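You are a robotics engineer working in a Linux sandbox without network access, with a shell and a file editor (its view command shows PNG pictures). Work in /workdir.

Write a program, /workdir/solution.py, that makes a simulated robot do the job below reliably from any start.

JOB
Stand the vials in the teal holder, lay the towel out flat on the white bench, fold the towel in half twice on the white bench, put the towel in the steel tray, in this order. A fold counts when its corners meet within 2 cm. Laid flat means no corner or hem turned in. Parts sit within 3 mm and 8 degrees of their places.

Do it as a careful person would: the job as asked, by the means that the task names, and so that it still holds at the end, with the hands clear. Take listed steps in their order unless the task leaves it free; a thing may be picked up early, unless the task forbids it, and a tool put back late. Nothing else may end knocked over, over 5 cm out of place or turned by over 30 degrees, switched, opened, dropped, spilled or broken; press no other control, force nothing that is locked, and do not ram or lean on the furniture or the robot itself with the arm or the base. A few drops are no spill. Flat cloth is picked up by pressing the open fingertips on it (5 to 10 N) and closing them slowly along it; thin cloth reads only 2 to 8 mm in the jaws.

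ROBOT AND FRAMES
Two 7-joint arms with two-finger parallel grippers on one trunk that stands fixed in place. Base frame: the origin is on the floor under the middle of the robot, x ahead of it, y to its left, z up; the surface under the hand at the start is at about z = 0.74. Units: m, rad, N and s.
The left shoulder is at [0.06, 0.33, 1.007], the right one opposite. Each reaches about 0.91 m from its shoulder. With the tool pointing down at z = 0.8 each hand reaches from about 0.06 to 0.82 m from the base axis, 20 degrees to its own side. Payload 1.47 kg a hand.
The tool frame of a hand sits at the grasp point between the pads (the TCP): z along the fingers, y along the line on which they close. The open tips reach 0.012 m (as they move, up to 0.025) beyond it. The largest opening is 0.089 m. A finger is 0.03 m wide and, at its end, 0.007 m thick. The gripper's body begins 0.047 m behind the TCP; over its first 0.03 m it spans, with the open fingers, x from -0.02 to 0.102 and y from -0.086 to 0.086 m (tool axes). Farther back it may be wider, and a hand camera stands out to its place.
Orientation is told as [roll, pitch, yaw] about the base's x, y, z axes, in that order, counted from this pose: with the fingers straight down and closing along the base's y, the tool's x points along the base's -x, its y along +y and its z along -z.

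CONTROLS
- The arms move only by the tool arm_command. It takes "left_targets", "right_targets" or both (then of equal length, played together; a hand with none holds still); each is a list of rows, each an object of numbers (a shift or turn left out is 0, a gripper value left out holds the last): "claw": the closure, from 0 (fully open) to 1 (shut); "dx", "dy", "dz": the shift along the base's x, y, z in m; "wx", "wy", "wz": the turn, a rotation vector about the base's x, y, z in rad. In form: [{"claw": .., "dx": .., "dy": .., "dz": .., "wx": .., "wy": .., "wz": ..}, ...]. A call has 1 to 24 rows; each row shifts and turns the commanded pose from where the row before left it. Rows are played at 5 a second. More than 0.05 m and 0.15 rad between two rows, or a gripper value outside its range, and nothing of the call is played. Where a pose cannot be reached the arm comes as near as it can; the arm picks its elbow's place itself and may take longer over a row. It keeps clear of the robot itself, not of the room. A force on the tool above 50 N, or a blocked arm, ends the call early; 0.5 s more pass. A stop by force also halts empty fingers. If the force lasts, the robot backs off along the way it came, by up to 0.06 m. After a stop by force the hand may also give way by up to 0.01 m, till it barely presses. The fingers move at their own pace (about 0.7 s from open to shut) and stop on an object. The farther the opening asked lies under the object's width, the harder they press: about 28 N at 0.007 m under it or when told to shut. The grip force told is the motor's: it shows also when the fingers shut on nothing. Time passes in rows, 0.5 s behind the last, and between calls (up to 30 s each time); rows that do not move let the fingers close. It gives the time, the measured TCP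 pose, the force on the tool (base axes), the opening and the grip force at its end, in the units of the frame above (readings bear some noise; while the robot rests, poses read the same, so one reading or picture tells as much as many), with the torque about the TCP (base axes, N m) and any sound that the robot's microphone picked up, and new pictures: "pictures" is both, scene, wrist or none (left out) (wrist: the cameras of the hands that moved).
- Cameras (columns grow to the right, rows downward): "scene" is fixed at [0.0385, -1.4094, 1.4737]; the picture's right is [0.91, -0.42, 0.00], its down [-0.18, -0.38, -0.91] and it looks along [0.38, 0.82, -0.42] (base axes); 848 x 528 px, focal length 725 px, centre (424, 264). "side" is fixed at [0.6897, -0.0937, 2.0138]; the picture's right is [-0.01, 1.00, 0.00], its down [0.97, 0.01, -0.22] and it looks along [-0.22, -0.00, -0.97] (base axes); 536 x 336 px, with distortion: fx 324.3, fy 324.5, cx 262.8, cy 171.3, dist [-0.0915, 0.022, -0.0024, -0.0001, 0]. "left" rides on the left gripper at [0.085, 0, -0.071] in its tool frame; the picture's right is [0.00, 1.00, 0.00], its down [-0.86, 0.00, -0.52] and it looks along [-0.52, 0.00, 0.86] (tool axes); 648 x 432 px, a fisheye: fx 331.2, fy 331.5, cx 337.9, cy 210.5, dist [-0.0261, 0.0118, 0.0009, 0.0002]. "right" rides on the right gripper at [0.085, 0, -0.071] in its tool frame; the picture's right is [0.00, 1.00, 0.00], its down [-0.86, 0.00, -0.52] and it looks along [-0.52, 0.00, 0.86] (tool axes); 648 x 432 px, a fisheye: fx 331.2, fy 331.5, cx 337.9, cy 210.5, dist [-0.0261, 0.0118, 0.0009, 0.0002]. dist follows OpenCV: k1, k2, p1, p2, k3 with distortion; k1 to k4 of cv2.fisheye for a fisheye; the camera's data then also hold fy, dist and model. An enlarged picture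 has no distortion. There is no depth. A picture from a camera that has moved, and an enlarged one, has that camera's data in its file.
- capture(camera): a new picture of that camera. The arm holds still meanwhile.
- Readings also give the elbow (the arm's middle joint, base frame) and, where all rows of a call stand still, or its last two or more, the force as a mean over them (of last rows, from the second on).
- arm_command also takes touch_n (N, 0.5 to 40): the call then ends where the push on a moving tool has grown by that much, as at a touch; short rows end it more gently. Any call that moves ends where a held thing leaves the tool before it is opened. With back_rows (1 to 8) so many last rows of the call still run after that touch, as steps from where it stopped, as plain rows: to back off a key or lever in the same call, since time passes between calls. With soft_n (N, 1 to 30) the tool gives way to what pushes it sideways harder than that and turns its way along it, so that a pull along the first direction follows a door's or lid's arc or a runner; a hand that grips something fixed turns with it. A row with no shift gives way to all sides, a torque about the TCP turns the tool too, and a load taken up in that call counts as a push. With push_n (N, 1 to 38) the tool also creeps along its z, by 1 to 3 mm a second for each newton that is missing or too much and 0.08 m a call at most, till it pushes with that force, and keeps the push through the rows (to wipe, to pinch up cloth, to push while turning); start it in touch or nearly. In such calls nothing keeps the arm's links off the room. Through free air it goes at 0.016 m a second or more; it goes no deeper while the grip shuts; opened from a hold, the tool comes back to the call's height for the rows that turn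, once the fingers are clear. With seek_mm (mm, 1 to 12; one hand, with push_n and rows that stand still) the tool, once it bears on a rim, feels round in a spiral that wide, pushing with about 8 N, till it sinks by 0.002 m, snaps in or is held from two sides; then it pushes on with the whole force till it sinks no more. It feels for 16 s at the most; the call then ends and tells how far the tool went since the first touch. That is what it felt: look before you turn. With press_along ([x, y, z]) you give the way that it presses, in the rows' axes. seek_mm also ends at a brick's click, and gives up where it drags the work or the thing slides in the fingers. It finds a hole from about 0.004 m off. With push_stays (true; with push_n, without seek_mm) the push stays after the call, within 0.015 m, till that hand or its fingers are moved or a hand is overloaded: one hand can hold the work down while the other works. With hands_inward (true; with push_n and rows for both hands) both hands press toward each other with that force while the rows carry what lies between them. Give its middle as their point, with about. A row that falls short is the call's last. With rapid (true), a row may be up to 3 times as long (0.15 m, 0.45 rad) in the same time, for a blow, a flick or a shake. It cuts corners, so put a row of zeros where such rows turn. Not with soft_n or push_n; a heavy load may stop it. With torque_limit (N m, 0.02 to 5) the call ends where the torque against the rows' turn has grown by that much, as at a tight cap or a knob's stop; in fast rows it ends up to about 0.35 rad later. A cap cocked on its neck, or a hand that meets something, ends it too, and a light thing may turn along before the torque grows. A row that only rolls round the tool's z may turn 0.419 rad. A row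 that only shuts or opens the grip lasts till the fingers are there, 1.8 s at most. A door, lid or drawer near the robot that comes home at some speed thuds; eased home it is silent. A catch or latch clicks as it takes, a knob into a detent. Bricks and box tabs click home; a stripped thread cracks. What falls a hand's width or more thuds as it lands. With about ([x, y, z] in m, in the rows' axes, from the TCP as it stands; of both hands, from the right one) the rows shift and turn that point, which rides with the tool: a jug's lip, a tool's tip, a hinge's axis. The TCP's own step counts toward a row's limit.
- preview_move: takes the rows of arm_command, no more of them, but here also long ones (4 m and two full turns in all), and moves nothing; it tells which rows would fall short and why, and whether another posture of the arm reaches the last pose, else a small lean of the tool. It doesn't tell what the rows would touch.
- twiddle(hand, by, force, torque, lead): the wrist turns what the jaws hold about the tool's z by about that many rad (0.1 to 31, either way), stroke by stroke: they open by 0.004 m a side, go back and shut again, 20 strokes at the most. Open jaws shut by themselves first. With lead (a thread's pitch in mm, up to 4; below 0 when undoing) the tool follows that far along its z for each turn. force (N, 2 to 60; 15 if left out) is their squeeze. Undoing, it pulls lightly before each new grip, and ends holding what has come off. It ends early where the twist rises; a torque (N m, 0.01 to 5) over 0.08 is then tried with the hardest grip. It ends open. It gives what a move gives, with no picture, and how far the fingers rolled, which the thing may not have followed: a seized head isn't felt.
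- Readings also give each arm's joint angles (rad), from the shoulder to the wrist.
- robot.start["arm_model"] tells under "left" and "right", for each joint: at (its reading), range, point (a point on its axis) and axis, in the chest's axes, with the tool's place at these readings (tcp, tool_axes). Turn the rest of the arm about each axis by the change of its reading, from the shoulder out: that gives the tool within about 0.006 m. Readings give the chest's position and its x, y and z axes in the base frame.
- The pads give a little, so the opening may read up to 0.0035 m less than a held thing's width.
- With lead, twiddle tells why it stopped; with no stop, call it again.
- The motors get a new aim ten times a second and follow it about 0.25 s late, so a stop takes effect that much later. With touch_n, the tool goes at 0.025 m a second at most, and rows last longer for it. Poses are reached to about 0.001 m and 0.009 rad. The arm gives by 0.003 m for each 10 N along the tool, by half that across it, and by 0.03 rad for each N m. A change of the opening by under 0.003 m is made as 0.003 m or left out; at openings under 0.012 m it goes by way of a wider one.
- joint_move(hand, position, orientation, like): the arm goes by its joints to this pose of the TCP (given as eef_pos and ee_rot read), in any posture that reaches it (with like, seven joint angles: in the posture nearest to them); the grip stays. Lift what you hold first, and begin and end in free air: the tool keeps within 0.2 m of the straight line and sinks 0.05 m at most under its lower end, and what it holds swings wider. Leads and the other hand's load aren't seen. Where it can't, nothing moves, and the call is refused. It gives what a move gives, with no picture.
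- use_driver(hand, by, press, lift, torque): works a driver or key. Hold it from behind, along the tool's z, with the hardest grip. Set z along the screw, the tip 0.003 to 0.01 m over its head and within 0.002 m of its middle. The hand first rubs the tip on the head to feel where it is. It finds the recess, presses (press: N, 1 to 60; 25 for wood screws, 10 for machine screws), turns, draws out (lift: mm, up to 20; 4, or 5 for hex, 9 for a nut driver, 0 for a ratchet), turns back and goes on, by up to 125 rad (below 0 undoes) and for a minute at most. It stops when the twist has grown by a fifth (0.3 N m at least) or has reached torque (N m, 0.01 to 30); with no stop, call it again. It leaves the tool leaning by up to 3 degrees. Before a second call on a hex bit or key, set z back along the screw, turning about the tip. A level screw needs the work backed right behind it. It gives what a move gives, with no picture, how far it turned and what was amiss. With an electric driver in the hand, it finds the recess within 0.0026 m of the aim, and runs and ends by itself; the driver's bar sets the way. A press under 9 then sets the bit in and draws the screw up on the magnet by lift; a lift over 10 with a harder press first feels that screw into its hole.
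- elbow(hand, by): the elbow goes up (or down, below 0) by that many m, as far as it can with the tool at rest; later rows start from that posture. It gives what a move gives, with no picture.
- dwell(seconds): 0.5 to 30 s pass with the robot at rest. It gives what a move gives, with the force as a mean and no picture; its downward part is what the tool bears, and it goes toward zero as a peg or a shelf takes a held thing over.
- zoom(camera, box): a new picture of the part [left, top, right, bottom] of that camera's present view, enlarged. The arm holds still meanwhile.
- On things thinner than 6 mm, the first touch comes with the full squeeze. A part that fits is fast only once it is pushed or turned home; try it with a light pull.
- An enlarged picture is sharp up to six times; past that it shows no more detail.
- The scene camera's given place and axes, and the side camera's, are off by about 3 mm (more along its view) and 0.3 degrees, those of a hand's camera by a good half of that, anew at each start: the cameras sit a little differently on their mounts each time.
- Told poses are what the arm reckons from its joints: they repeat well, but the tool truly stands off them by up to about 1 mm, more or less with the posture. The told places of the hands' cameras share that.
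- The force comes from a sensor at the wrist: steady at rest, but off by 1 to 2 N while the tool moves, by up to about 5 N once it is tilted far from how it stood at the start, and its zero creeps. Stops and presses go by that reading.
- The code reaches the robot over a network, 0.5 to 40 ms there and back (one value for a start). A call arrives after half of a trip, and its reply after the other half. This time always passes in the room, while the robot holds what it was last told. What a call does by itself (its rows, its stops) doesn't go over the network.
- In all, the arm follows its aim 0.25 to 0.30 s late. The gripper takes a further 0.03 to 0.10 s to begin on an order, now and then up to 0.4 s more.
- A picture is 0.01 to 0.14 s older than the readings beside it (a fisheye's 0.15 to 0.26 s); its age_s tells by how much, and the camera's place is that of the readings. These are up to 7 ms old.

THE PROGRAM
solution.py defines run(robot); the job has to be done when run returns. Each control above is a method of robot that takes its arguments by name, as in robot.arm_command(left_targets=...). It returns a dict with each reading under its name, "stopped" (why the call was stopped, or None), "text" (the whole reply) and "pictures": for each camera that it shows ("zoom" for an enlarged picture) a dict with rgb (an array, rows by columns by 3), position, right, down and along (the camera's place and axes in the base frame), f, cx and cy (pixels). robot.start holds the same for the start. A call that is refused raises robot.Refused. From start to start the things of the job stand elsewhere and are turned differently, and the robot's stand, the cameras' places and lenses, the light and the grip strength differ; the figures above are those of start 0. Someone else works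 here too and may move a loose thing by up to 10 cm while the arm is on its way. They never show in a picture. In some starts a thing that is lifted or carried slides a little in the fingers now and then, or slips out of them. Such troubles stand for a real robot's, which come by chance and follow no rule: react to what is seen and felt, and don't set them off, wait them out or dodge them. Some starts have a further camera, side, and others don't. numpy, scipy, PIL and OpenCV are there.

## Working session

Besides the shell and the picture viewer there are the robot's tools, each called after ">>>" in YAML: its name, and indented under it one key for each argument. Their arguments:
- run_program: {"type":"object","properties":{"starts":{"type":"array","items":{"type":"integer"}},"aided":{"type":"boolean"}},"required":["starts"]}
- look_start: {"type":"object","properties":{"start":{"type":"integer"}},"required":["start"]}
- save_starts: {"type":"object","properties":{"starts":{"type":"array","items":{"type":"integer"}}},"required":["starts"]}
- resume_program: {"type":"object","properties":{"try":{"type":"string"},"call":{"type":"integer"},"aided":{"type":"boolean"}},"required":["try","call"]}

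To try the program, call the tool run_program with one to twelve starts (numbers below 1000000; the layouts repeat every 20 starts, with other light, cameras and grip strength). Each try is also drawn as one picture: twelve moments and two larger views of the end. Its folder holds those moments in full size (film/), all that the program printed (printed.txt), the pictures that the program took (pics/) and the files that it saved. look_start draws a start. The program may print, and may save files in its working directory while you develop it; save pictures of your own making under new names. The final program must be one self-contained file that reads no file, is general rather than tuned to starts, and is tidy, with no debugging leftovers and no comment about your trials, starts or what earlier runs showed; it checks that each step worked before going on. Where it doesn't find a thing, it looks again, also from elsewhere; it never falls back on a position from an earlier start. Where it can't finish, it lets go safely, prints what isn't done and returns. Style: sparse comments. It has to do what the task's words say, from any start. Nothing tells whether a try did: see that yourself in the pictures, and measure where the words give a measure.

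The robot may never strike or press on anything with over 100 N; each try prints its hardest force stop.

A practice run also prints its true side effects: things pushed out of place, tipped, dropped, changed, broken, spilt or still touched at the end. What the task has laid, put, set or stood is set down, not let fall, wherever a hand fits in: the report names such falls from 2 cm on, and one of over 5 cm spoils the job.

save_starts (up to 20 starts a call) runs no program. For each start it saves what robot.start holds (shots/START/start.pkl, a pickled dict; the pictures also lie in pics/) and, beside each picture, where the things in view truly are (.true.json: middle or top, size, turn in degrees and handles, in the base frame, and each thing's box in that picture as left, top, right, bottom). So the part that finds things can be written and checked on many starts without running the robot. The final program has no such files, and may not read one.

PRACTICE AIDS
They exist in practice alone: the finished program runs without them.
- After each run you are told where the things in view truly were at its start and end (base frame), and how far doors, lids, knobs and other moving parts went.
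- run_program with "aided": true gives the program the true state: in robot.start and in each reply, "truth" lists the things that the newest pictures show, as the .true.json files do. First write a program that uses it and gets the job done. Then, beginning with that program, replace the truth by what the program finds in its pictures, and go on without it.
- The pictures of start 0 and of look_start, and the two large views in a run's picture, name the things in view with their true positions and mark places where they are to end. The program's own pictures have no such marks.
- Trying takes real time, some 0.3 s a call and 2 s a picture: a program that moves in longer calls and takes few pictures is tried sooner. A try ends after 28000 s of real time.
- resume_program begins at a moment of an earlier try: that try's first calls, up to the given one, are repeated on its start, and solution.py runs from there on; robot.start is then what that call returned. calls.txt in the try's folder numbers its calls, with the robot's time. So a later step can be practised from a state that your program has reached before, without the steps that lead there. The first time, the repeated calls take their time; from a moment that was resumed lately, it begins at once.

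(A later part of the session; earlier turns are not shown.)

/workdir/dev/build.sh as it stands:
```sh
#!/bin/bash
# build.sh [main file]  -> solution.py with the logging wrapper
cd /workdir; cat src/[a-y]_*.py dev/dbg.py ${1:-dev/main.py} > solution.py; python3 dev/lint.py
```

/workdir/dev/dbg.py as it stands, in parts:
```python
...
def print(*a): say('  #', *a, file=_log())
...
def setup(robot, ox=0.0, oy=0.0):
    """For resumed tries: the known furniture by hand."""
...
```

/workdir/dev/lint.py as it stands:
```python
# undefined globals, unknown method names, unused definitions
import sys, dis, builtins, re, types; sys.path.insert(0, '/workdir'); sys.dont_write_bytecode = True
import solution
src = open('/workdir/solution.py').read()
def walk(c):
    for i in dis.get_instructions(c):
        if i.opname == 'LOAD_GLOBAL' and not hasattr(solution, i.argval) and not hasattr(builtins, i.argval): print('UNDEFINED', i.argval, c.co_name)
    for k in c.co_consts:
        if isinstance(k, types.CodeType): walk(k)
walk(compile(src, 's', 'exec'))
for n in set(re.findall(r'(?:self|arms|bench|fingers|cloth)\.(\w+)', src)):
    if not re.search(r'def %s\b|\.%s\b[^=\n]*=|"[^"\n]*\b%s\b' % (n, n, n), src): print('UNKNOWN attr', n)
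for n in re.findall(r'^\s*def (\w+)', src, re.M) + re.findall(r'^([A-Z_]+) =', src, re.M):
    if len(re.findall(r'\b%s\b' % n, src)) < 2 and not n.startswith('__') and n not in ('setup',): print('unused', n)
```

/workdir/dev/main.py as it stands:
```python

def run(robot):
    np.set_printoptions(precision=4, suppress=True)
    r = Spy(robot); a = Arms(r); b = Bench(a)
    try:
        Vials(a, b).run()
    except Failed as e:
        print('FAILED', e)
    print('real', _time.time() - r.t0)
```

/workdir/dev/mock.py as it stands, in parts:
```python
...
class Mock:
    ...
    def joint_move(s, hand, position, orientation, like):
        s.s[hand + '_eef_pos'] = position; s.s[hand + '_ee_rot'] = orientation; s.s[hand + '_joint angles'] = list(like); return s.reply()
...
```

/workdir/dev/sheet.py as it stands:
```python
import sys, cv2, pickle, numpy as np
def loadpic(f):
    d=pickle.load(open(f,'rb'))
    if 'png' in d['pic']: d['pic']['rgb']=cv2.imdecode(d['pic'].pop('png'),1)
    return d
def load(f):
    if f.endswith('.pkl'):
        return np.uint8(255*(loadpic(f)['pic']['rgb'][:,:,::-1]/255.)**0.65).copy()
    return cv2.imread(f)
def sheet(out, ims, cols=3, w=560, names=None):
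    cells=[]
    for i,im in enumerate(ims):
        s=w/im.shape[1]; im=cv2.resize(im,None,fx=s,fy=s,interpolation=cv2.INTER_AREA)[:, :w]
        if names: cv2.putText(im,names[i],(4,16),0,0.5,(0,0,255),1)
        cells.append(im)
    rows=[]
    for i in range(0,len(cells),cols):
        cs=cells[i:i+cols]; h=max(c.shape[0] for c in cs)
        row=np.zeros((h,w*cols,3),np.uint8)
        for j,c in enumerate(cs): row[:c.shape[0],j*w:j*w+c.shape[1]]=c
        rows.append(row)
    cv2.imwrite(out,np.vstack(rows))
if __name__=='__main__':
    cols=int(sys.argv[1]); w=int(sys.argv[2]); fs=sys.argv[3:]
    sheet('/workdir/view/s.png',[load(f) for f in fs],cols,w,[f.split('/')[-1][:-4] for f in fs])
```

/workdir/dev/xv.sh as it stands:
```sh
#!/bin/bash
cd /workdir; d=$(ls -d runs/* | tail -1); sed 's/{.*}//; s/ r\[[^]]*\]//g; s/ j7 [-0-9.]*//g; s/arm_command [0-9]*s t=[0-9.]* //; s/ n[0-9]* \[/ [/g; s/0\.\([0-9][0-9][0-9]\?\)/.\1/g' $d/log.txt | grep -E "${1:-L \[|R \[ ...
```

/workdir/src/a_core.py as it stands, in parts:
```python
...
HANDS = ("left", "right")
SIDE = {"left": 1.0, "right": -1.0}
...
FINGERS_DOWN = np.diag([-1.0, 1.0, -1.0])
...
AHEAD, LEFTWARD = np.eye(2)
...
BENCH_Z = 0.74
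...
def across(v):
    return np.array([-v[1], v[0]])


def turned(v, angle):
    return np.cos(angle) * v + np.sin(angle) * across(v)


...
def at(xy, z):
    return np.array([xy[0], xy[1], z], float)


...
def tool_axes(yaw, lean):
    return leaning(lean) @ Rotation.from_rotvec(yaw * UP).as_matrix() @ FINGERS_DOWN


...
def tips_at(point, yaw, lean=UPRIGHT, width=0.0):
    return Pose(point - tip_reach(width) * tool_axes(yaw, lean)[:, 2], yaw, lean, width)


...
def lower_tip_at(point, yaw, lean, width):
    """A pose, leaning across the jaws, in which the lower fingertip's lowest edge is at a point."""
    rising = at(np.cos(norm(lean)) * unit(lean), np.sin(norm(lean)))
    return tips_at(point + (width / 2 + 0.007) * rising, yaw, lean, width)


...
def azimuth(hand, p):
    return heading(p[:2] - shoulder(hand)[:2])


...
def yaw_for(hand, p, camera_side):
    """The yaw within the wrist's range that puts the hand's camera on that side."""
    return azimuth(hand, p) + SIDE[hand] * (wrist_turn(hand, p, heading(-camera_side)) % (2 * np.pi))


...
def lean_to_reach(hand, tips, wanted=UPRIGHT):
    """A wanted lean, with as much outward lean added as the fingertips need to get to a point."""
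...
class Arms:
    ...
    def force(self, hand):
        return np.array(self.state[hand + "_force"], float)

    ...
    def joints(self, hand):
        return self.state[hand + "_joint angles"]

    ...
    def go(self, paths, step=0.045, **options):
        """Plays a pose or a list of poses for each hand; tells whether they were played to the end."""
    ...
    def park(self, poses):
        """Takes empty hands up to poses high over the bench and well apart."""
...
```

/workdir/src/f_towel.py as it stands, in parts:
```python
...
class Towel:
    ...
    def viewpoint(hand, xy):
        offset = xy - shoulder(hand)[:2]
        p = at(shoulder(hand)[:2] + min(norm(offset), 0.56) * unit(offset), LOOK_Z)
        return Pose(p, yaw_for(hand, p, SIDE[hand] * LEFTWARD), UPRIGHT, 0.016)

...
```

>>> resume_program:
  try: "056_start364"
  call: 122
  aided: true

```text
start 364: the program ran to its end; ended at 326 s after 65 calls; force stops 0; side effects: none; picture: runs/059_start364/film.png
truly, at the start (base frame, m): spore vial middle [0.361, 0.24, 0.774], turned -90.0 degrees; spore vial middle [0.361, 0.195, 0.774], turned -90.0 degrees; spore vial middle [0.361, 0.15, 0.774], turned -90.0 degrees; towel middle [0.573, 0.19, 0.761], its own corners [[0.573, 0.168, 0.741], [0.523, 0.067, 0.75], [0.646, 0.221, 0.741], [0.596, 0.336, 0.741]], 24% lying open; white bench top [0.643, -0.105, 0.74], turned -90.0 degrees; tray top [0.527, -0.415, 0.744], turned -90.0 degrees; steel tray middle [0.509, -0.415, 0.76], turned -90.0 degrees
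truly, at the end (base frame, m): spore vial middle [0.361, 0.24, 0.774], turned -90.0 degrees; spore vial middle [0.361, 0.195, 0.774], turned -90.0 degrees; spore vial middle [0.361, 0.15, 0.774], turned -90.0 degrees; towel middle [0.694, -0.069, 0.75], its own corners [[0.613, 0.012, 0.742], [0.65, -0.031, 0.741], [0.609, 0.03, 0.741], [0.619, 0.031, 0.742]], 22% lying open; white bench top [0.643, -0.105, 0.74], turned -90.0 degrees; tray top [0.527, -0.415, 0.744], turned -90.0 degrees; steel tray middle [0.509, -0.415, 0.76], turned -90.0 degrees
```

```bash
cd /workdir && W=150 dev/xv.sh | tail -n +11
```

```text
12 R [.4978,-.0616,.7983] F[-0.1,-0.1,-0.5] w.0053 g5 
  # widths [.0053]
13 R [.4974,-.0614,.7821] F[-0.3,-0.1,-0.1] w.0047 g4 
  # pack corner [.498 .105] [.4862 .0965]
15 L [.5675,.1251,1.0026] F[-0.1,-0.2,-0.2] w.0155 g0 
16 L [.5673,.1254,1.0014] F[-0.2,-0.5,-0.3] w.0155 g0 
17 L [.4651,.0791,.9014] F[-0.1,0.1,0.0] w.0600 g0 
18 R [.5389,-.0535,.8307] F[-0.6,-1.0,-0.8] w.0047 g4 
19 L [.4842,.0414,.788] F[-0.1,0.0,-0.2] w.0600 g0 
  #   peek entry 20 [.06, .0047]
  #   TRUE n20 open .18 top .838 [[.668, .073, .751], [.655, .074, .764], [.659, .081, .742], [.662, .082, .744]] d [4, 13, 15, 18, 23, 23]
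21 L [.5417,.0731,.7825] F[0.1,0.3,-0.4] w.0600 g0 
22 L [.5375,.0768,.783] F[0.1,0.0,-0.2] w.0600 g0 R [.5065,-.0649,.7859] F[-0.4,-0.3,-0.2] w.0047 g4 
23 L [.532,.077,.7827] F[-0.4,0.0,-0.5] w.0600 g0 
  #   peek scooped 24 [.06, .0047]
  #   TRUE n24 open .20 top .782 [[.671, .07, .753], [.656, .072, .763], [.664, .079, .742], [.667, .079, .745]] d [4, 13, 16, 18, 22, 24]
25 L [.5084,.0777,.7636] F[-0.2,-0.4,-0.5] w.0000 g21 
  # widths [0.0, .0047]
26 L [.4589,.0797,.7796] F[-0.6,-0.1,-0.6] w.0200 g0 
27 L [.4662,.0791,.9007] F[-0.2,0.3,-0.7] w.0600 g0 
28 R [.538,-.0542,.8307] F[-0.4,-0.8,-0.7] w.0047 g4 
29 L [.4854,.0416,.7863] F[-0.2,-0.3,0.0] w.0600 g0 
  #   peek entry 30 [.06, .0047]
  #   TRUE n30 open .16 top .835 [[.671, .068, .754], [.655, .071, .764], [.665, .078, .742], [.668, .078, .745]] d [4, 14, 17, 19, 24, 25]
31 L [.5422,.0741,.7831] F[0.0,-0.2,0.0] w.0600 g0 
32 L [.5375,.0765,.7837] F[-0.1,0.3,-0.4] w.0600 g0 R [.5065,-.0651,.7873] F[-0.4,-0.5,-0.1] w.0047 g4 
33 L [.5327,.0767,.784] F[-0.1,-0.2,-0.3] w.0600 g0 
  #   peek scooped 34 [.06, .0047]
  #   TRUE n34 open .20 top .782 [[.67, .07, .753], [.653, .073, .763], [.663, .079, .742], [.666, .079, .744]] d [4, 13, 16, 20, 24, 24]
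35 L [.5087,.0781,.7645] F[0.1,0.1,-0.4] w.0000 g23 
  # widths [0.0, .0047]
36 L [.4593,.0802,.7811] F[0.0,-0.3,-0.2] w.0200 g0 
37 L [.4666,.0803,.9022] F[0.2,0.1,-0.4] w.0600 g0 
38 R [.5384,-.0538,.8316] F[-0.8,-0.8,-0.5] w.0047 g4 
39 L [.4857,.0426,.7876] F[-0.3,-0.2,-0.5] w.0600 g0 
  #   peek entry 40 [.06, .0047]
  #   TRUE n40 open .15 top .836 [[.672, .066, .754], [.656, .07, .763], [.666, .076, .742], [.669, .076, .745]] d [4, 14, 17, 19, 23, 24]
41 L [.5423,.0737,.7827] F[-0.4,-0.4,0.3] w.0600 g0 
42 L [.5377,.0769,.7828] F[0.0,-0.3,-0.1] w.0600 g0 R [.506,-.0649,.7875] F[-0.4,-0.2,0.5] w.0047 g4 
43 L [.5324,.0768,.7831] F[-0.3,-0.4,-0.4] w.0600 g0 
  #   peek scooped 44 [.06, .0047]
  #   TRUE n44 open .19 top .783 [[.665, .068, .754], [.649, .071, .763], [.659, .078, .742], [.662, .078, .744]] d [4, 14, 17, 19, 24, 24]
45 L [.5089,.0781,.7637] F[0.2,0.0,-0.2] w.0000 g22 
  # widths [0.0, .0047]
46 L [.4587,.0796,.7799] F[-0.5,-0.2,-0.4] w.0200 g0 
47 L [.4585,.0796,.7798] F[-0.3,-0.2,-0.1] w.0400 g0 
48 L [.4593,.0795,.8598] F[-0.2,-0.1,-0.4] w.0400 g0 
49 L [.381,.6204,1.1402] F[0.0,-0.6,-0.4] w.0160 g0 
50 joint_move 14s t=303.3 L [.3798,.6198,1.1402] F[0.1,-0.1,-0.2] w.0160 g0 R [.5059,-.0648,.7875] F[-0.2,-0.5,0.2] w.0047 g4 
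51 R [.5344,-.0411,1.1655] F[-0.4,0.1,-1.0] w.0047 g4 
52 R [.5579,.0293,1.2826] F[-0.4,-0.2,-0.6] w.0047 g4 
53 R [.4549,.1355,1.2437] F[-0.4,-0.5,-0.4] w.0047 g4 
54 R [.7166,-.1121,.8267] F[0.2,0.1,0.6] w.0047 g3 
55 R [.7508,-.1483,.7775] F[-0.3,0.2,0.5] w.0047 g4 
  #   peek release 57 [.016, .0047]
  #   TRUE n57 open .22 top .770 [[.613, .011, .742], [.65, -.031, .741], [.61, .03, .741], [.62, .03, .742]] d [10, 19, 20, 56, 68, 73]
58 R [.7501,-.1484,.8859] F[-0.3,-0.2,-0.3] w.0447 g0 
59 L [.4505,-.0716,1.1402] F[0.0,-0.2,-0.3] w.0160 g0 R [.5284,-.4474,1.14] F[-0.2,-0.4,-0.1] w.0160 g0 
60 L [.451,-.0712,1.1404] F[0.0,0.0,-0.4] w.0160 g0 
61 L [.451,-.0713,1.1403] F[-0.1,-0.1,-0.4] w.0160 g0 R [.5276,-.4488,1.1406] F[-0.4,-0.2,-0.6] w.0160 g0 
  # cloth share .215 whole 1 ragged .025 sides [.16  .156 .207 .18 ] missing [.002 .019 .011 .03 ] quad [[.619, -.122], [.769, -.179], [.783, -.023], 
  #   TRUE n63 open .22 top .770 [[.613, .012, .742], [.65, -.031, .741], [.609, .03, .741], [.619, .031, .742]] d [10, 18, 20, 57, 69, 73]
  #   peek lying 65 [.016, .016]
  #   TRUE n65 open .22 top .770 [[.613, .012, .742], [.65, -.031, .741], [.609, .03, .741], [.619, .031, .742]] d [10, 18, 20, 57, 69, 73]
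  # stow False
```

View /workdir/view/s.png

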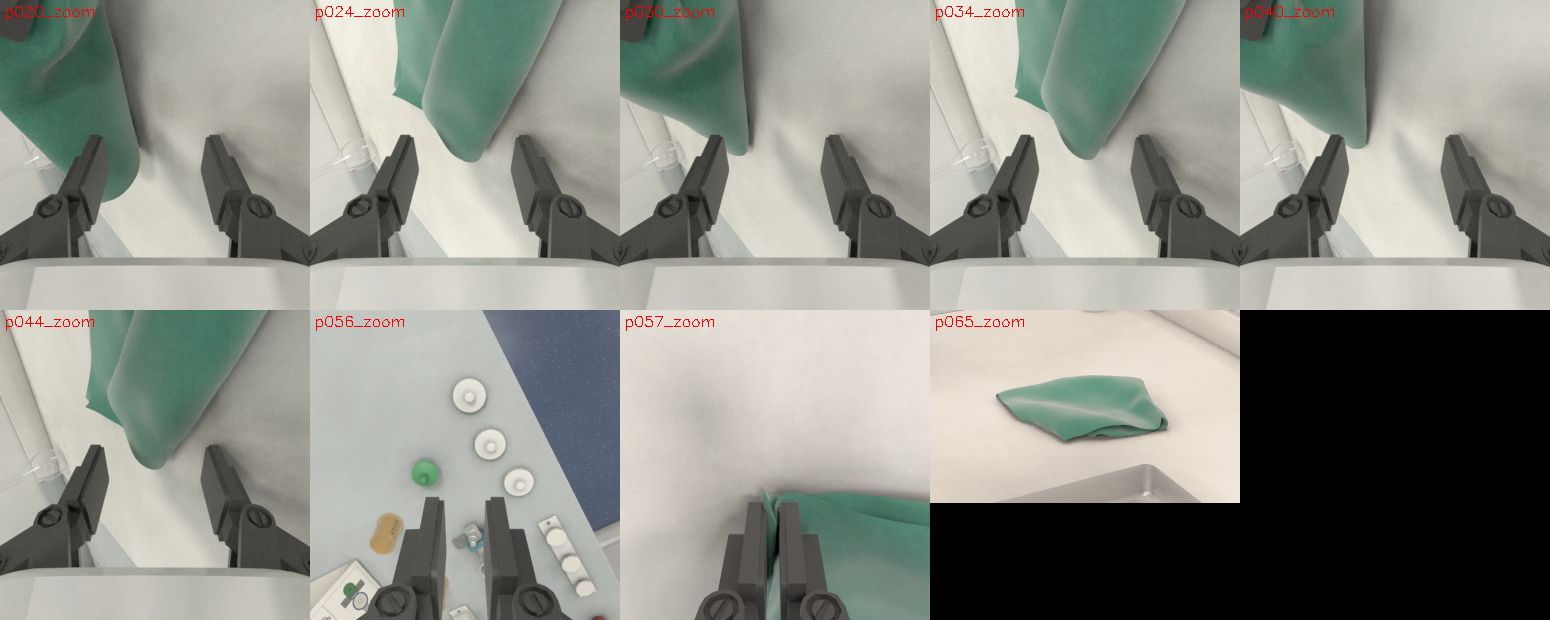

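```bash
cd /workdir
cat > dev/x11.py <<'E'

def run(robot):
    r, a, b, t = setup(robot, 0, .1)
    mode = int(np.asarray(robot.start['pictures']['scene']['rgb'], np.int64).sum()) % 3
    J = lambda s: print(s, np.round(a.joints('left'), 2), 'el', np.round(a.state['left_elbow'], 2), 'F', a.force('left'), a.force('right'), 'R7', a.joints('right')[6])
    print('mode', mode)
    for corner, tray in (((.485, .095), (.527, -.415)), ((.55, .10), (.577, -.365)), ((.47, .13), (.477, -.265)), ((.49, .09), (.427, -.415))):
        corner, tray = np.array(corner), np.array(tray); way, left = AHEAD, LEFTWARD; tilt = (.8, .8, .65)[mode]; splay = ((.55, .35), (.65, .5), (.55, .35))[mode]
        a.park({h: t.viewpoint(h, corner + [.09, -.09 + .15 * SIDE[h]]) for h in HANDS}); J('park')
        def under(inset, depth, h=.01, w=.06):
            k = turned(way, -np.interp(inset, (.02, .12), splay[::-1]))
            return lower_tip_at(at(corner - inset * left + depth * way, BENCH_Z + h), yaw_for('left', corner, across(k)), tilt * k, w)
        held = corner - .163 * left; yr = yaw_for('right', held, -left)
        a.go({'right': tips_at(at(held + [.025, .008], BENCH_Z + .058), yr, .2 * way + .3 * left)})
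        p = under(.02, -.03, .12)
        like = [-azimuth('left', p.p) + .4, .5, -.4, 2.5, 0., -.7, 1.8]
        a.state = r.joint_move(hand='left', position=p.p.tolist(), orientation=Rotation.from_matrix(tool_axes(p.yaw, p.lean) @ FINGERS_DOWN).as_euler('xyz').tolist(), like=like)
        a.aim['left'] = p; J('ready')
        a.go({'left': [under(.09, -.05, .03), under(.11, -.015)]}); J('entry')
        a.go({'left': [under(.11, .04), under(.02, .03), under(.02, .03, w=0.)], 'right': [a.aim['right']] + 2 * [tips_at(at(held + [.01, 0], BENCH_Z + .03), yr, .2 * way + .15 * left)]}, step=.015); J('end')
        mid = corner + [.02, -.09]; top = .98
        def poses(xy, z, lean):
            return {h: tips_at(at(xy + SIDE[h] * .07 * left, z), yaw_for(h, xy, SIDE[h] * left), lean_to_reach(h, at(xy + SIDE[h] * .07 * left, z), lean * way - (splay[1] if h == 'left' else 0) * left)) for h in HANDS}
        for xy, z, lean in ((mid + [.02, 0], .83, .15), (mid + [.06, 0], top, 0), (tray, top, 0), (tray + [.115, 0], .93, 0), (tray - [.02, 0], .84, .2)):
            ok = a.go(poses(xy, z, lean), .025); J('carry %d' % ok)
E
dev/build.sh dev/x11.py
```

```text
UNKNOWN attr LOOKOUTS
```

>>> run_program:
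  starts: [1,2,3,7,10,14]

```text
start 1: the program ran to its end; ended at 113 s after 49 calls; force stops 0; side effects: none; picture: runs/060_start1/film.png
truly, at the start (base frame, m): spore vial middle [0.261, 0.34, 0.774], turned -90.0 degrees; spore vial middle [0.261, 0.295, 0.774], turned -90.0 degrees; spore vial middle [0.261, 0.25, 0.774], turned -90.0 degrees; towel middle [0.473, 0.29, 0.761], its own corners [[0.473, 0.268, 0.741], [0.423, 0.167, 0.75], [0.546, 0.321, 0.741], [0.496, 0.436, 0.741]], 24% lying open; white bench top [0.543, -0.005, 0.74], turned -90.0 degrees; tray top [0.427, -0.315, 0.744], turned -90.0 degrees; steel tray middle [0.409, -0.315, 0.76], turned -90.0 degrees
truly, at the end (base frame, m): spore vial middle [0.261, 0.34, 0.774], turned -90.0 degrees; spore vial middle [0.261, 0.295, 0.774], turned -90.0 degrees; spore vial middle [0.261, 0.25, 0.774], turned -90.0 degrees; towel middle [0.473, 0.29, 0.761], its own corners [[0.473, 0.268, 0.741], [0.423, 0.167, 0.75], [0.546, 0.321, 0.741], [0.496, 0.436, 0.741]], 24% lying open; white bench top [0.543, -0.005, 0.74], turned -90.0 degrees; tray top [0.427, -0.315, 0.744], turned -90.0 degrees; steel tray middle [0.409, -0.315, 0.76], turned -90.0 degrees; box of autoclave pouches middle [0.814, -0.335, 0.765], turned -87.0 degrees

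start 2: the program ran to its end; ended at 118 s after 44 calls; force stops 0; side effects: none; picture: runs/060_start2/film.png
truly, at the start (base frame, m): spore vial middle [0.261, 0.34, 0.774], turned -90.0 degrees; spore vial middle [0.261, 0.295, 0.774], turned -90.0 degrees; spore vial middle [0.261, 0.25, 0.774], turned -90.0 degrees; towel middle [0.473, 0.29, 0.761], its own corners [[0.473, 0.268, 0.741], [0.423, 0.167, 0.75], [0.546, 0.321, 0.741], [0.496, 0.436, 0.741]], 24% lying open; white bench top [0.543, -0.005, 0.74], turned -90.0 degrees; tray top [0.427, -0.315, 0.744], turned -90.0 degrees; steel tray middle [0.409, -0.315, 0.76], turned -90.0 degrees
truly, at the end (base frame, m): spore vial middle [0.261, 0.34, 0.774], turned -90.0 degrees; spore vial middle [0.261, 0.295, 0.774], turned -90.0 degrees; spore vial middle [0.261, 0.25, 0.774], turned -90.0 degrees; towel middle [0.473, 0.29, 0.761], its own corners [[0.473, 0.268, 0.741], [0.423, 0.167, 0.75], [0.546, 0.321, 0.741], [0.496, 0.436, 0.741]], 24% lying open; white bench top [0.543, -0.005, 0.74], turned -90.0 degrees; tray top [0.427, -0.315, 0.744], turned -90.0 degrees; steel tray middle [0.409, -0.315, 0.76], turned -90.0 degrees; box of autoclave pouches middle [0.814, -0.335, 0.765], turned -87.0 degrees

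start 3: the program ran to its end; ended at 118 s after 44 calls; force stops 0; side effects: none; picture: runs/060_start3/film.png
truly, at the start (base frame, m): spore vial middle [0.261, 0.34, 0.774], turned -90.0 degrees; spore vial middle [0.261, 0.295, 0.774], turned -90.0 degrees; spore vial middle [0.261, 0.25, 0.774], turned -90.0 degrees; towel middle [0.473, 0.29, 0.761], its own corners [[0.473, 0.268, 0.741], [0.423, 0.167, 0.75], [0.546, 0.321, 0.741], [0.496, 0.436, 0.741]], 24% lying open; white bench top [0.543, -0.005, 0.74], turned -90.0 degrees; tray top [0.427, -0.315, 0.744], turned -90.0 degrees; steel tray middle [0.409, -0.315, 0.76], turned -90.0 degrees; measuring flask middle [0.809, 0.395, 0.845], turned -80.0 degrees
truly, at the end (base frame, m): spore vial middle [0.261, 0.34, 0.774], turned -90.0 degrees; spore vial middle [0.261, 0.295, 0.774], turned -90.0 degrees; spore vial middle [0.261, 0.25, 0.774], turned -90.0 degrees; towel middle [0.473, 0.29, 0.761], its own corners [[0.473, 0.268, 0.741], [0.423, 0.167, 0.75], [0.546, 0.321, 0.741], [0.496, 0.436, 0.741]], 24% lying open; white bench top [0.543, -0.005, 0.74], turned -90.0 degrees; tray top [0.427, -0.315, 0.744], turned -90.0 degrees; steel tray middle [0.409, -0.315, 0.76], turned -90.0 degrees; box of autoclave pouches middle [0.814, -0.335, 0.765], turned -87.0 degrees

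start 7: the program ran to its end; ended at 121 s after 45 calls; force stops 0; side effects: none; picture: runs/060_start7/film.png
truly, at the start (base frame, m): spore vial middle [0.261, 0.34, 0.774], turned -90.0 degrees; spore vial middle [0.261, 0.295, 0.774], turned -90.0 degrees; spore vial middle [0.261, 0.25, 0.774], turned -90.0 degrees; towel middle [0.473, 0.29, 0.761], its own corners [[0.473, 0.268, 0.741], [0.423, 0.167, 0.75], [0.546, 0.321, 0.741], [0.496, 0.436, 0.741]], 24% lying open; white bench top [0.543, -0.005, 0.74], turned -90.0 degrees; tray top [0.427, -0.315, 0.744], turned -90.0 degrees
truly, at the end (base frame, m): spore vial middle [0.261, 0.34, 0.774], turned -90.0 degrees; spore vial middle [0.261, 0.295, 0.774], turned -90.0 degrees; spore vial middle [0.261, 0.25, 0.774], turned -90.0 degrees; towel middle [0.473, 0.29, 0.761], its own corners [[0.473, 0.268, 0.741], [0.423, 0.167, 0.75], [0.546, 0.321, 0.741], [0.496, 0.436, 0.741]], 24% lying open; white bench top [0.543, -0.005, 0.74], turned -90.0 degrees; tray top [0.427, -0.315, 0.744], turned -90.0 degrees; steel tray middle [0.409, -0.315, 0.76], turned -90.0 degrees; box of autoclave pouches middle [0.814, -0.335, 0.765], turned -87.0 degrees

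start 10: the program ran to its end; ended at 109 s after 49 calls; force stops 0; side effects: none; picture: runs/060_start10/film.png
truly, at the start (base frame, m): spore vial middle [0.261, 0.34, 0.774], turned -90.0 degrees; spore vial middle [0.261, 0.295, 0.774], turned -90.0 degrees; spore vial middle [0.261, 0.25, 0.774], turned -90.0 degrees; towel middle [0.473, 0.29, 0.761], its own corners [[0.473, 0.268, 0.741], [0.423, 0.167, 0.75], [0.546, 0.321, 0.741], [0.496, 0.436, 0.741]], 24% lying open; white bench top [0.543, -0.005, 0.74], turned -90.0 degrees; tray top [0.427, -0.315, 0.744], turned -90.0 degrees; measuring flask middle [0.809, 0.395, 0.845], turned -80.0 degrees; steel tray middle [0.409, -0.315, 0.76], turned -90.0 degrees; measuring cylinder middle [0.809, 0.615, 0.865], turned -100.0 degrees
truly, at the end (base frame, m): spore vial middle [0.261, 0.34, 0.774], turned -90.0 degrees; spore vial middle [0.261, 0.295, 0.774], turned -90.0 degrees; spore vial middle [0.261, 0.25, 0.774], turned -90.0 degrees; towel middle [0.473, 0.29, 0.761], its own corners [[0.473, 0.268, 0.741], [0.423, 0.167, 0.75], [0.546, 0.321, 0.741], [0.496, 0.436, 0.741]], 24% lying open; white bench top [0.543, -0.005, 0.74], turned -90.0 degrees; tray top [0.427, -0.315, 0.744], turned -90.0 degrees; steel tray middle [0.409, -0.315, 0.76], turned -90.0 degrees; box of autoclave pouches middle [0.814, -0.335, 0.765], turned -87.0 degrees

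start 14: the program ran to its end; ended at 121 s after 46 calls; force stops 0; side effects: none; picture: runs/060_start14/film.png
truly, at the start (base frame, m): spore vial middle [0.261, 0.34, 0.774], turned -90.0 degrees; spore vial middle [0.261, 0.295, 0.774], turned -90.0 degrees; spore vial middle [0.261, 0.25, 0.774], turned -90.0 degrees; towel middle [0.473, 0.29, 0.761], its own corners [[0.473, 0.268, 0.741], [0.423, 0.167, 0.75], [0.546, 0.321, 0.741], [0.496, 0.436, 0.741]], 24% lying open; white bench top [0.543, -0.005, 0.74], turned -90.0 degrees; tray top [0.427, -0.315, 0.744], turned -90.0 degrees; steel tray middle [0.409, -0.315, 0.76], turned -90.0 degrees; measuring flask middle [0.809, 0.395, 0.845], turned -80.0 degrees
truly, at the end (base frame, m): spore vial middle [0.261, 0.34, 0.774], turned -90.0 degrees; spore vial middle [0.261, 0.295, 0.774], turned -90.0 degrees; spore vial middle [0.261, 0.25, 0.774], turned -90.0 degrees; towel middle [0.473, 0.29, 0.761], its own corners [[0.473, 0.268, 0.741], [0.423, 0.167, 0.75], [0.546, 0.321, 0.741], [0.496, 0.436, 0.741]], 24% lying open; white bench top [0.543, -0.005, 0.74], turned -90.0 degrees; tray top [0.427, -0.315, 0.744], turned -90.0 degrees; steel tray middle [0.409, -0.315, 0.76], turned -90.0 degrees; box of autoclave pouches middle [0.814, -0.335, 0.765], turned -87.0 degrees
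```

```bash
cd /workdir && for d in runs/060*; do grep mode $d/log.txt; grep -c '!!' $d/log.txt; grep '!!' $d/log.txt | sed 's/.*!!//' | cut -c1-200 | head -3; done; for m in 0 1 2; do d=$(grep -l "mode $m" runs/060*/log.txt | head -1); [ -n "$d" ] && grep '#' $d | sed 's/  */ /g' | cut -c1-140 | head -19; done
```

```text
  # mode 2
14
 left hand out of reach,approached as far as the arm can: row 3 (row 3: joint 3 at its end (1 is at the shoulder); short by 0.012 m and 0.087 rad)
 left hand out of reach,approached as far as the arm can: row 1 (row 1: joint 3 at its end (1 is at the shoulder); short by 0.022 m and 0.052 rad)
 left hand out of reach,approached as far as the arm can: row 1 (row 1: joint 3 at its end (1 is at the shoulder); short by 0.02 m and 0.017 rad)
  # mode 2
14
 left hand out of reach,approached as far as the arm can: row 3 (row 3: joint 3 at its end (1 is at the shoulder); short by 0.012 m and 0.087 rad)
 left hand out of reach,approached as far as the arm can: row 1 (row 1: joint 3 at its end (1 is at the shoulder); short by 0.022 m and 0.052 rad)
 left hand out of reach,approached as far as the arm can: row 1 (row 1: joint 3 at its end (1 is at the shoulder); short by 0.02 m and 0.017 rad)
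  # mode 1
0
  # mode 0
0
  # mode 0
0
  # mode 1
0
 # mode 0
 # park [ 0.34 0.3 -0.02 1.15 0. 1.69 1.9 ] el [0.19 0.28 1.27] F [-0.2 0. 0.1] [-0.2 -0.4 -0.1] R7 1.792
 # ready [ 1.31 0.04 -0.44 2.65 0.95 -0.44 1.06] el [0.1 0.28 1.3 ] F [-0.6 0.7 -0.3] [ 0. -0.2 0. ] R7 1.457
 # entry [ 1.05 0.54 -0.27 2.48 0.18 -0.63 1.72] el [0.17 0.17 1.23] F [-1.6 1.5 -1.2] [ 1. -1.2 0.8] R7 1.457
 # end [ 0.91 0.56 -0.3 2.57 0.16 -0.74 1.78] el [0.2 0.18 1.23] F [-0.3 0.6 -0.2] [-0.2 -0.3 0. ] R7 1.698
 # carry 1 [-0.6 0.37 1.03 2.27 -0.12 0.4 2.03] el [0.19 0.37 1.27] F [-0.5 -0.9 0. ] [-0.4 -0.2 0.1] R7 1.97
 # carry 1 [-0.62 0.37 1.11 1.76 -0.02 1.06 2.02] el [0.19 0.37 1.27] F [-0.2 -0.3 -0.5] [-0.1 -0.3 -0.1] R7 1.895
 # carry 1 [ 0.59 0.96 0.68 0.9 -0.41 0.82 2.62] el [0.26 0.16 1.14] F [ 0. -0.2 -0.3] [ 0. -0.2 -0.1] R7 1.171
 # carry 1 [ 0.52 1.21 0.69 0.85 -0.52 0.31 2.49] el [0.29 0.16 1.07] F [-0.5 0.1 -0.5] [-0.2 -0.4 0.1] R7 1.026
 # carry 1 [ 0.75 1.12 0.51 0.86 -0.53 0.84 2.75] el [0.25 0.12 1.09] F [-0.6 -0.4 -0.3] [-0.2 -0.4 -0.2] R7 1.004
 # park [-0.1 0.42 0.59 1.05 -0.23 1.73 1.98] el [0.22 0.32 1.26] F [ 0.2 -0.1 0.1] [-0.1 -0.2 0.1] R7 1.71
 # ready [ 1.23 0.15 -0.6 2.55 0.44 -0.33 1.41] el [0.12 0.26 1.29] F [ 0.1 0.5 -0.1] [-0.3 -0.3 0.2] R7 1.377
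 # entry [ 0.86 0.6 -0.22 2.31 0.02 -0.55 1.74] el [0.2 0.18 1.22] F [-3.6 1.7 2.3] [ 2.9 -1.5 -2.6] R7 1.379
 # end [ 0.74 0.62 -0.26 2.4 0.03 -0.65 1.78] el [0.23 0.2 1.22] F [-0.2 0.4 -0.1] [ 0. -0.2 0.1] R7 1.546
 # carry 1 [-0.37 0.48 0.78 2.04 -0.09 0.49 1.95] el [0.23 0.36 1.25] F [-0.1 -0.3 -0.2] [ 0. -0.2 0. ] R7 1.768
 # carry 1 [-0.32 0.53 0.8 1.46 -0.06 1.15 1.98] el [0.24 0.35 1.24] F [-0.1 -0.3 0.1] [-0.4 -0.3 0. ] R7 1.796
 # carry 1 [ 0.51 0.93 0.64 0.92 -0.31 0.85 2.49] el [0.27 0.17 1.15] F [-0.6 -0.5 -0.2] [-0.2 -0.1 0. ] R7 1.187
 # carry 1 [ 0.46 1.18 0.62 0.86 -0.34 0.32 2.3 ] el [0.3 0.18 1.08] F [-0.7 0.1 -0.4] [ 0. -0.3 0.2] R7 1.143
 # carry 1 [ 0.66 1.04 0.44 0.96 -0.4 0.81 2.61] el [0.27 0.14 1.11] F [-0.1 -0.3 -0.4] [ 0.1 0. -0.1] R7 1.018
 # mode 1
 # park [ 0.63 0.32 -0.41 1.16 0.13 1.69 1.82] el [0.18 0.27 1.27] F [0.3 0.1 0. ] [-0.1 -0.1 -0.1] R7 1.813
 # ready [ 0.84 -0.02 -0.13 2.74 0.41 -0.39 1.34] el [0.1 0.3 1.3] F [ 1.8 2.2 -1.2] [-0.2 -0.1 -0.1] R7 1.473
 # entry [ 0.74 0.51 0.01 2.48 0.15 -0.65 1.53] el [0.2 0.2 1.24] F [-0.2 2.3 -1.8] [ 1.1 -0.9 -0.1] R7 1.473
 # end [ 0.51 0.55 0.02 2.58 0.03 -0.79 1.56] el [0.23 0.23 1.23] F [ 1.3 1.7 -1.4] [-0.2 -0.2 0. ] R7 1.735
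 # carry 1 [-0.89 0.67 1.26 2.3 -0.52 0.38 2.22] el [0.22 0.45 1.23] F [-0.3 -0.4 -1.2] [ 0.1 -0.1 -0.3] R7 1.998
 # carry 1 [-0.91 0.71 1.49 1.84 -0.31 0.99 2.18] el [0.22 0.45 1.23] F [-0.3 -0.8 -0.5] [ 0. 0. -0.5] R7 1.909
 # carry 1 [ 0.51 1.04 0.88 0.86 -0.51 0.86 2.62] el [0.28 0.16 1.13] F [-0.2 0.1 -0.6] [ 0. 0.1 -0.1] R7 1.19
 # carry 1 [ 0.44 1.29 0.9 0.82 -0.61 0.35 2.43] el [0.3 0.17 1.06] F [-0.2 0. -1.4] [-0.2 0. -0.3] R7 1.044
 # carry 1 [ 0.58 1.09 0.69 1.07 -0.68 0.65 2.81] el [0.27 0.15 1.11] F [-0.5 0.2 -1. ] [ 0.1 0. -0.3] R7 1.026
 # park [ 0.3 0.38 -0.02 1.04 0. 1.72 1.85] el [0.21 0.29 1.26] F [ 0. -0.1 -0.2] [-0.1 -0.1 -0.2] R7 1.726
 # ready [ 0.85 0.12 -0.41 2.57 -0.22 -0.35 1.78] el [0.13 0.28 1.29] F [ 1.6 1.8 -1.2] [-0.2 -0.2 -0.2] R7 1.403
 # entry [ 0.8 0.61 -0.25 2.3 -0.22 -0.57 1.84] el [0.21 0.19 1.22] F [ 0. 2.3 -1.9] [ 1.1 -1.1 0.4] R7 1.405
 # end [ 0.63 0.63 -0.27 2.38 -0.28 -0.68 1.85] el [0.24 0.22 1.21] F [ 1.6 1.8 -0.9] [0. 0.1 0. ] R7 1.574
 # carry 1 [-0.77 0.82 1.17 2.05 -0.6 0.5 2.22] el [0.26 0.45 1.19] F [-0.8 0. -1.1] [ 0. 0.2 -0.1] R7 1.812
 # carry 1 [-0.67 0.81 1.31 1.54 -0.36 1.11 2.13] el [0.26 0.43 1.2 ] F [-1. -0.9 -0.8] [-0.1 -0.1 0. ] R7 1.817
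 # carry 1 [ 0.4 1.06 0.96 0.84 -0.54 0.93 2.54] el [0.29 0.18 1.12] F [-1.3 -0.6 -1.9] [-0.3 0.1 0.3] R7 1.203
 # carry 1 [ 0.34 1.32 0.99 0.82 -0.66 0.37 2.34] el [0.32 0.19 1.05] F [-0.4 0.3 -0.6] [-0.3 -0.2 0.3] R7 1.159
 # carry 1 [ 0.42 1.08 0.76 1.14 -0.72 0.64 2.74] el [0.3 0.18 1.11] F [-0.4 0. -1.2] [-0.1 -0.1 -0.1] R7 1.052
 # mode 2
 # park [ 0.35 0.3 -0.03 1.16 0.01 1.68 1.9 ] el [0.19 0.28 1.27] F [0.2 0. 0.3] [-0.3 0. 0.4] R7 1.782
 # ready [ 0.36 -0.06 0.09 2.52 -1.21 0.06 2.87] el [0.09 0.31 1.3 ] F [ 0.8 -0.7 0. ] [-1.3 0.8 0.1] R7 1.443
 # entry [-1.82 -0.56 2.4 2.37 -0.6 -0.38 2.48] el [0.14 0.16 1.23] F [-2. 2.2 0. ] [ 1.3 -2.1 -0.3] R7 1.445
 # end [-1.88 -0.59 2.31 2.5 -0.52 -0.5 2.43] el [0.16 0.16 1.23] F [ 0.2 -0.9 -0.2] [-0.6 0.3 0.1] R7 1.691
 # carry 0 [-2.72 -0.32 3.06 2.4 -0.95 -0.15 2.67] el [0.19 0.28 1.27] F [ 0.3 -0.8 -0.2] [-0.5 0.1 -0.3] R7 1.852
 # carry 0 [-2.74 -0.32 3.08 2.4 -0.94 -0.14 2.66] el [0.19 0.28 1.27] F [ 0.4 -0.4 0. ] [-0.6 0.1 0.2] R7 1.885
 # carry 0 [-2.73 -0.32 3.08 2.4 -0.92 -0.14 2.66] el [0.19 0.28 1.27] F [ 0.4 -0.5 0.1] [-0.5 0.1 -0.1] R7 1.866
 # carry 0 [-2.69 -0.32 3.05 2.38 -0.91 -0.15 2.67] el [0.19 0.27 1.27] F [ 0.3 -0.2 0. ] [-0.6 0. 0. ] R7 1.826
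 # carry 0 [-2.67 -0.32 3.05 2.38 -0.9 -0.14 2.68] el [0.19 0.27 1.27] F [ 0.5 -0.8 -0.1] [-0.2 0.1 0.1] R7 1.796
 # park [ 0.3 0.38 -0.02 1.04 0. 1.72 1.85] el [0.21 0.28 1.26] F [-0.4 -0.4 0.2] [-0.1 -0.2 0. ] R7 1.876
 # ready [ 1.55 0.18 -0.98 2.46 0.34 -0.05 1.51] el [0.11 0.25 1.29] F [ 0.2 -0.8 0.1] [-1.2 0.2 0. ] R7 1.686
 # entry [ 0.76 0.55 -0.09 2.23 0.22 -0.28 1.51] el [0.21 0.2 1.23] F [-2.7 1.6 -0.1] [ 1.9 -1.8 0.1] R7 1.686
 # end [ 0.56 0.53 -0.04 2.34 0.23 -0.38 1.51] el [0.23 0.23 1.23] F [ 0.5 -0.7 -0.1] [-0.2 0.2 0. ] R7 1.915
 # carry 1 [0.01 0.38 0.38 2.03 0.29 0.51 1.69] el [0.21 0.31 1.26] F [ 0.1 -0.7 0. ] [ 0.1 0.1 -0.3] R7 2.058
 # carry 1 [0.03 0.42 0.33 1.46 0.21 1.16 1.82] el [0.22 0.31 1.25] F [ 0. -0.2 0.4] [0. 0.2 0.3] R7 1.962
 # carry 1 [0.65 0.87 0.33 0.92 0.01 0.83 2.37] el [0.25 0.16 1.16] F [ 0. -0.5 0.2] [ 0.4 -0.1 0.1] R7 1.314
 # carry 1 [0.56 1.12 0.41 0.87 0.05 0.31 2.1 ] el [0.29 0.16 1.09] F [ 0.5 -0.4 -0.1] [ 0. -0.2 0. ] R7 1.293
 # carry 1 [ 0.82 1.01 0.11 0.95 -0.04 0.79 2.46] el [0.24 0.12 1.12] F [ 0.3 -0.6 -0.2] [ 0.1 -0.1 -0.2] R7 1.222
```

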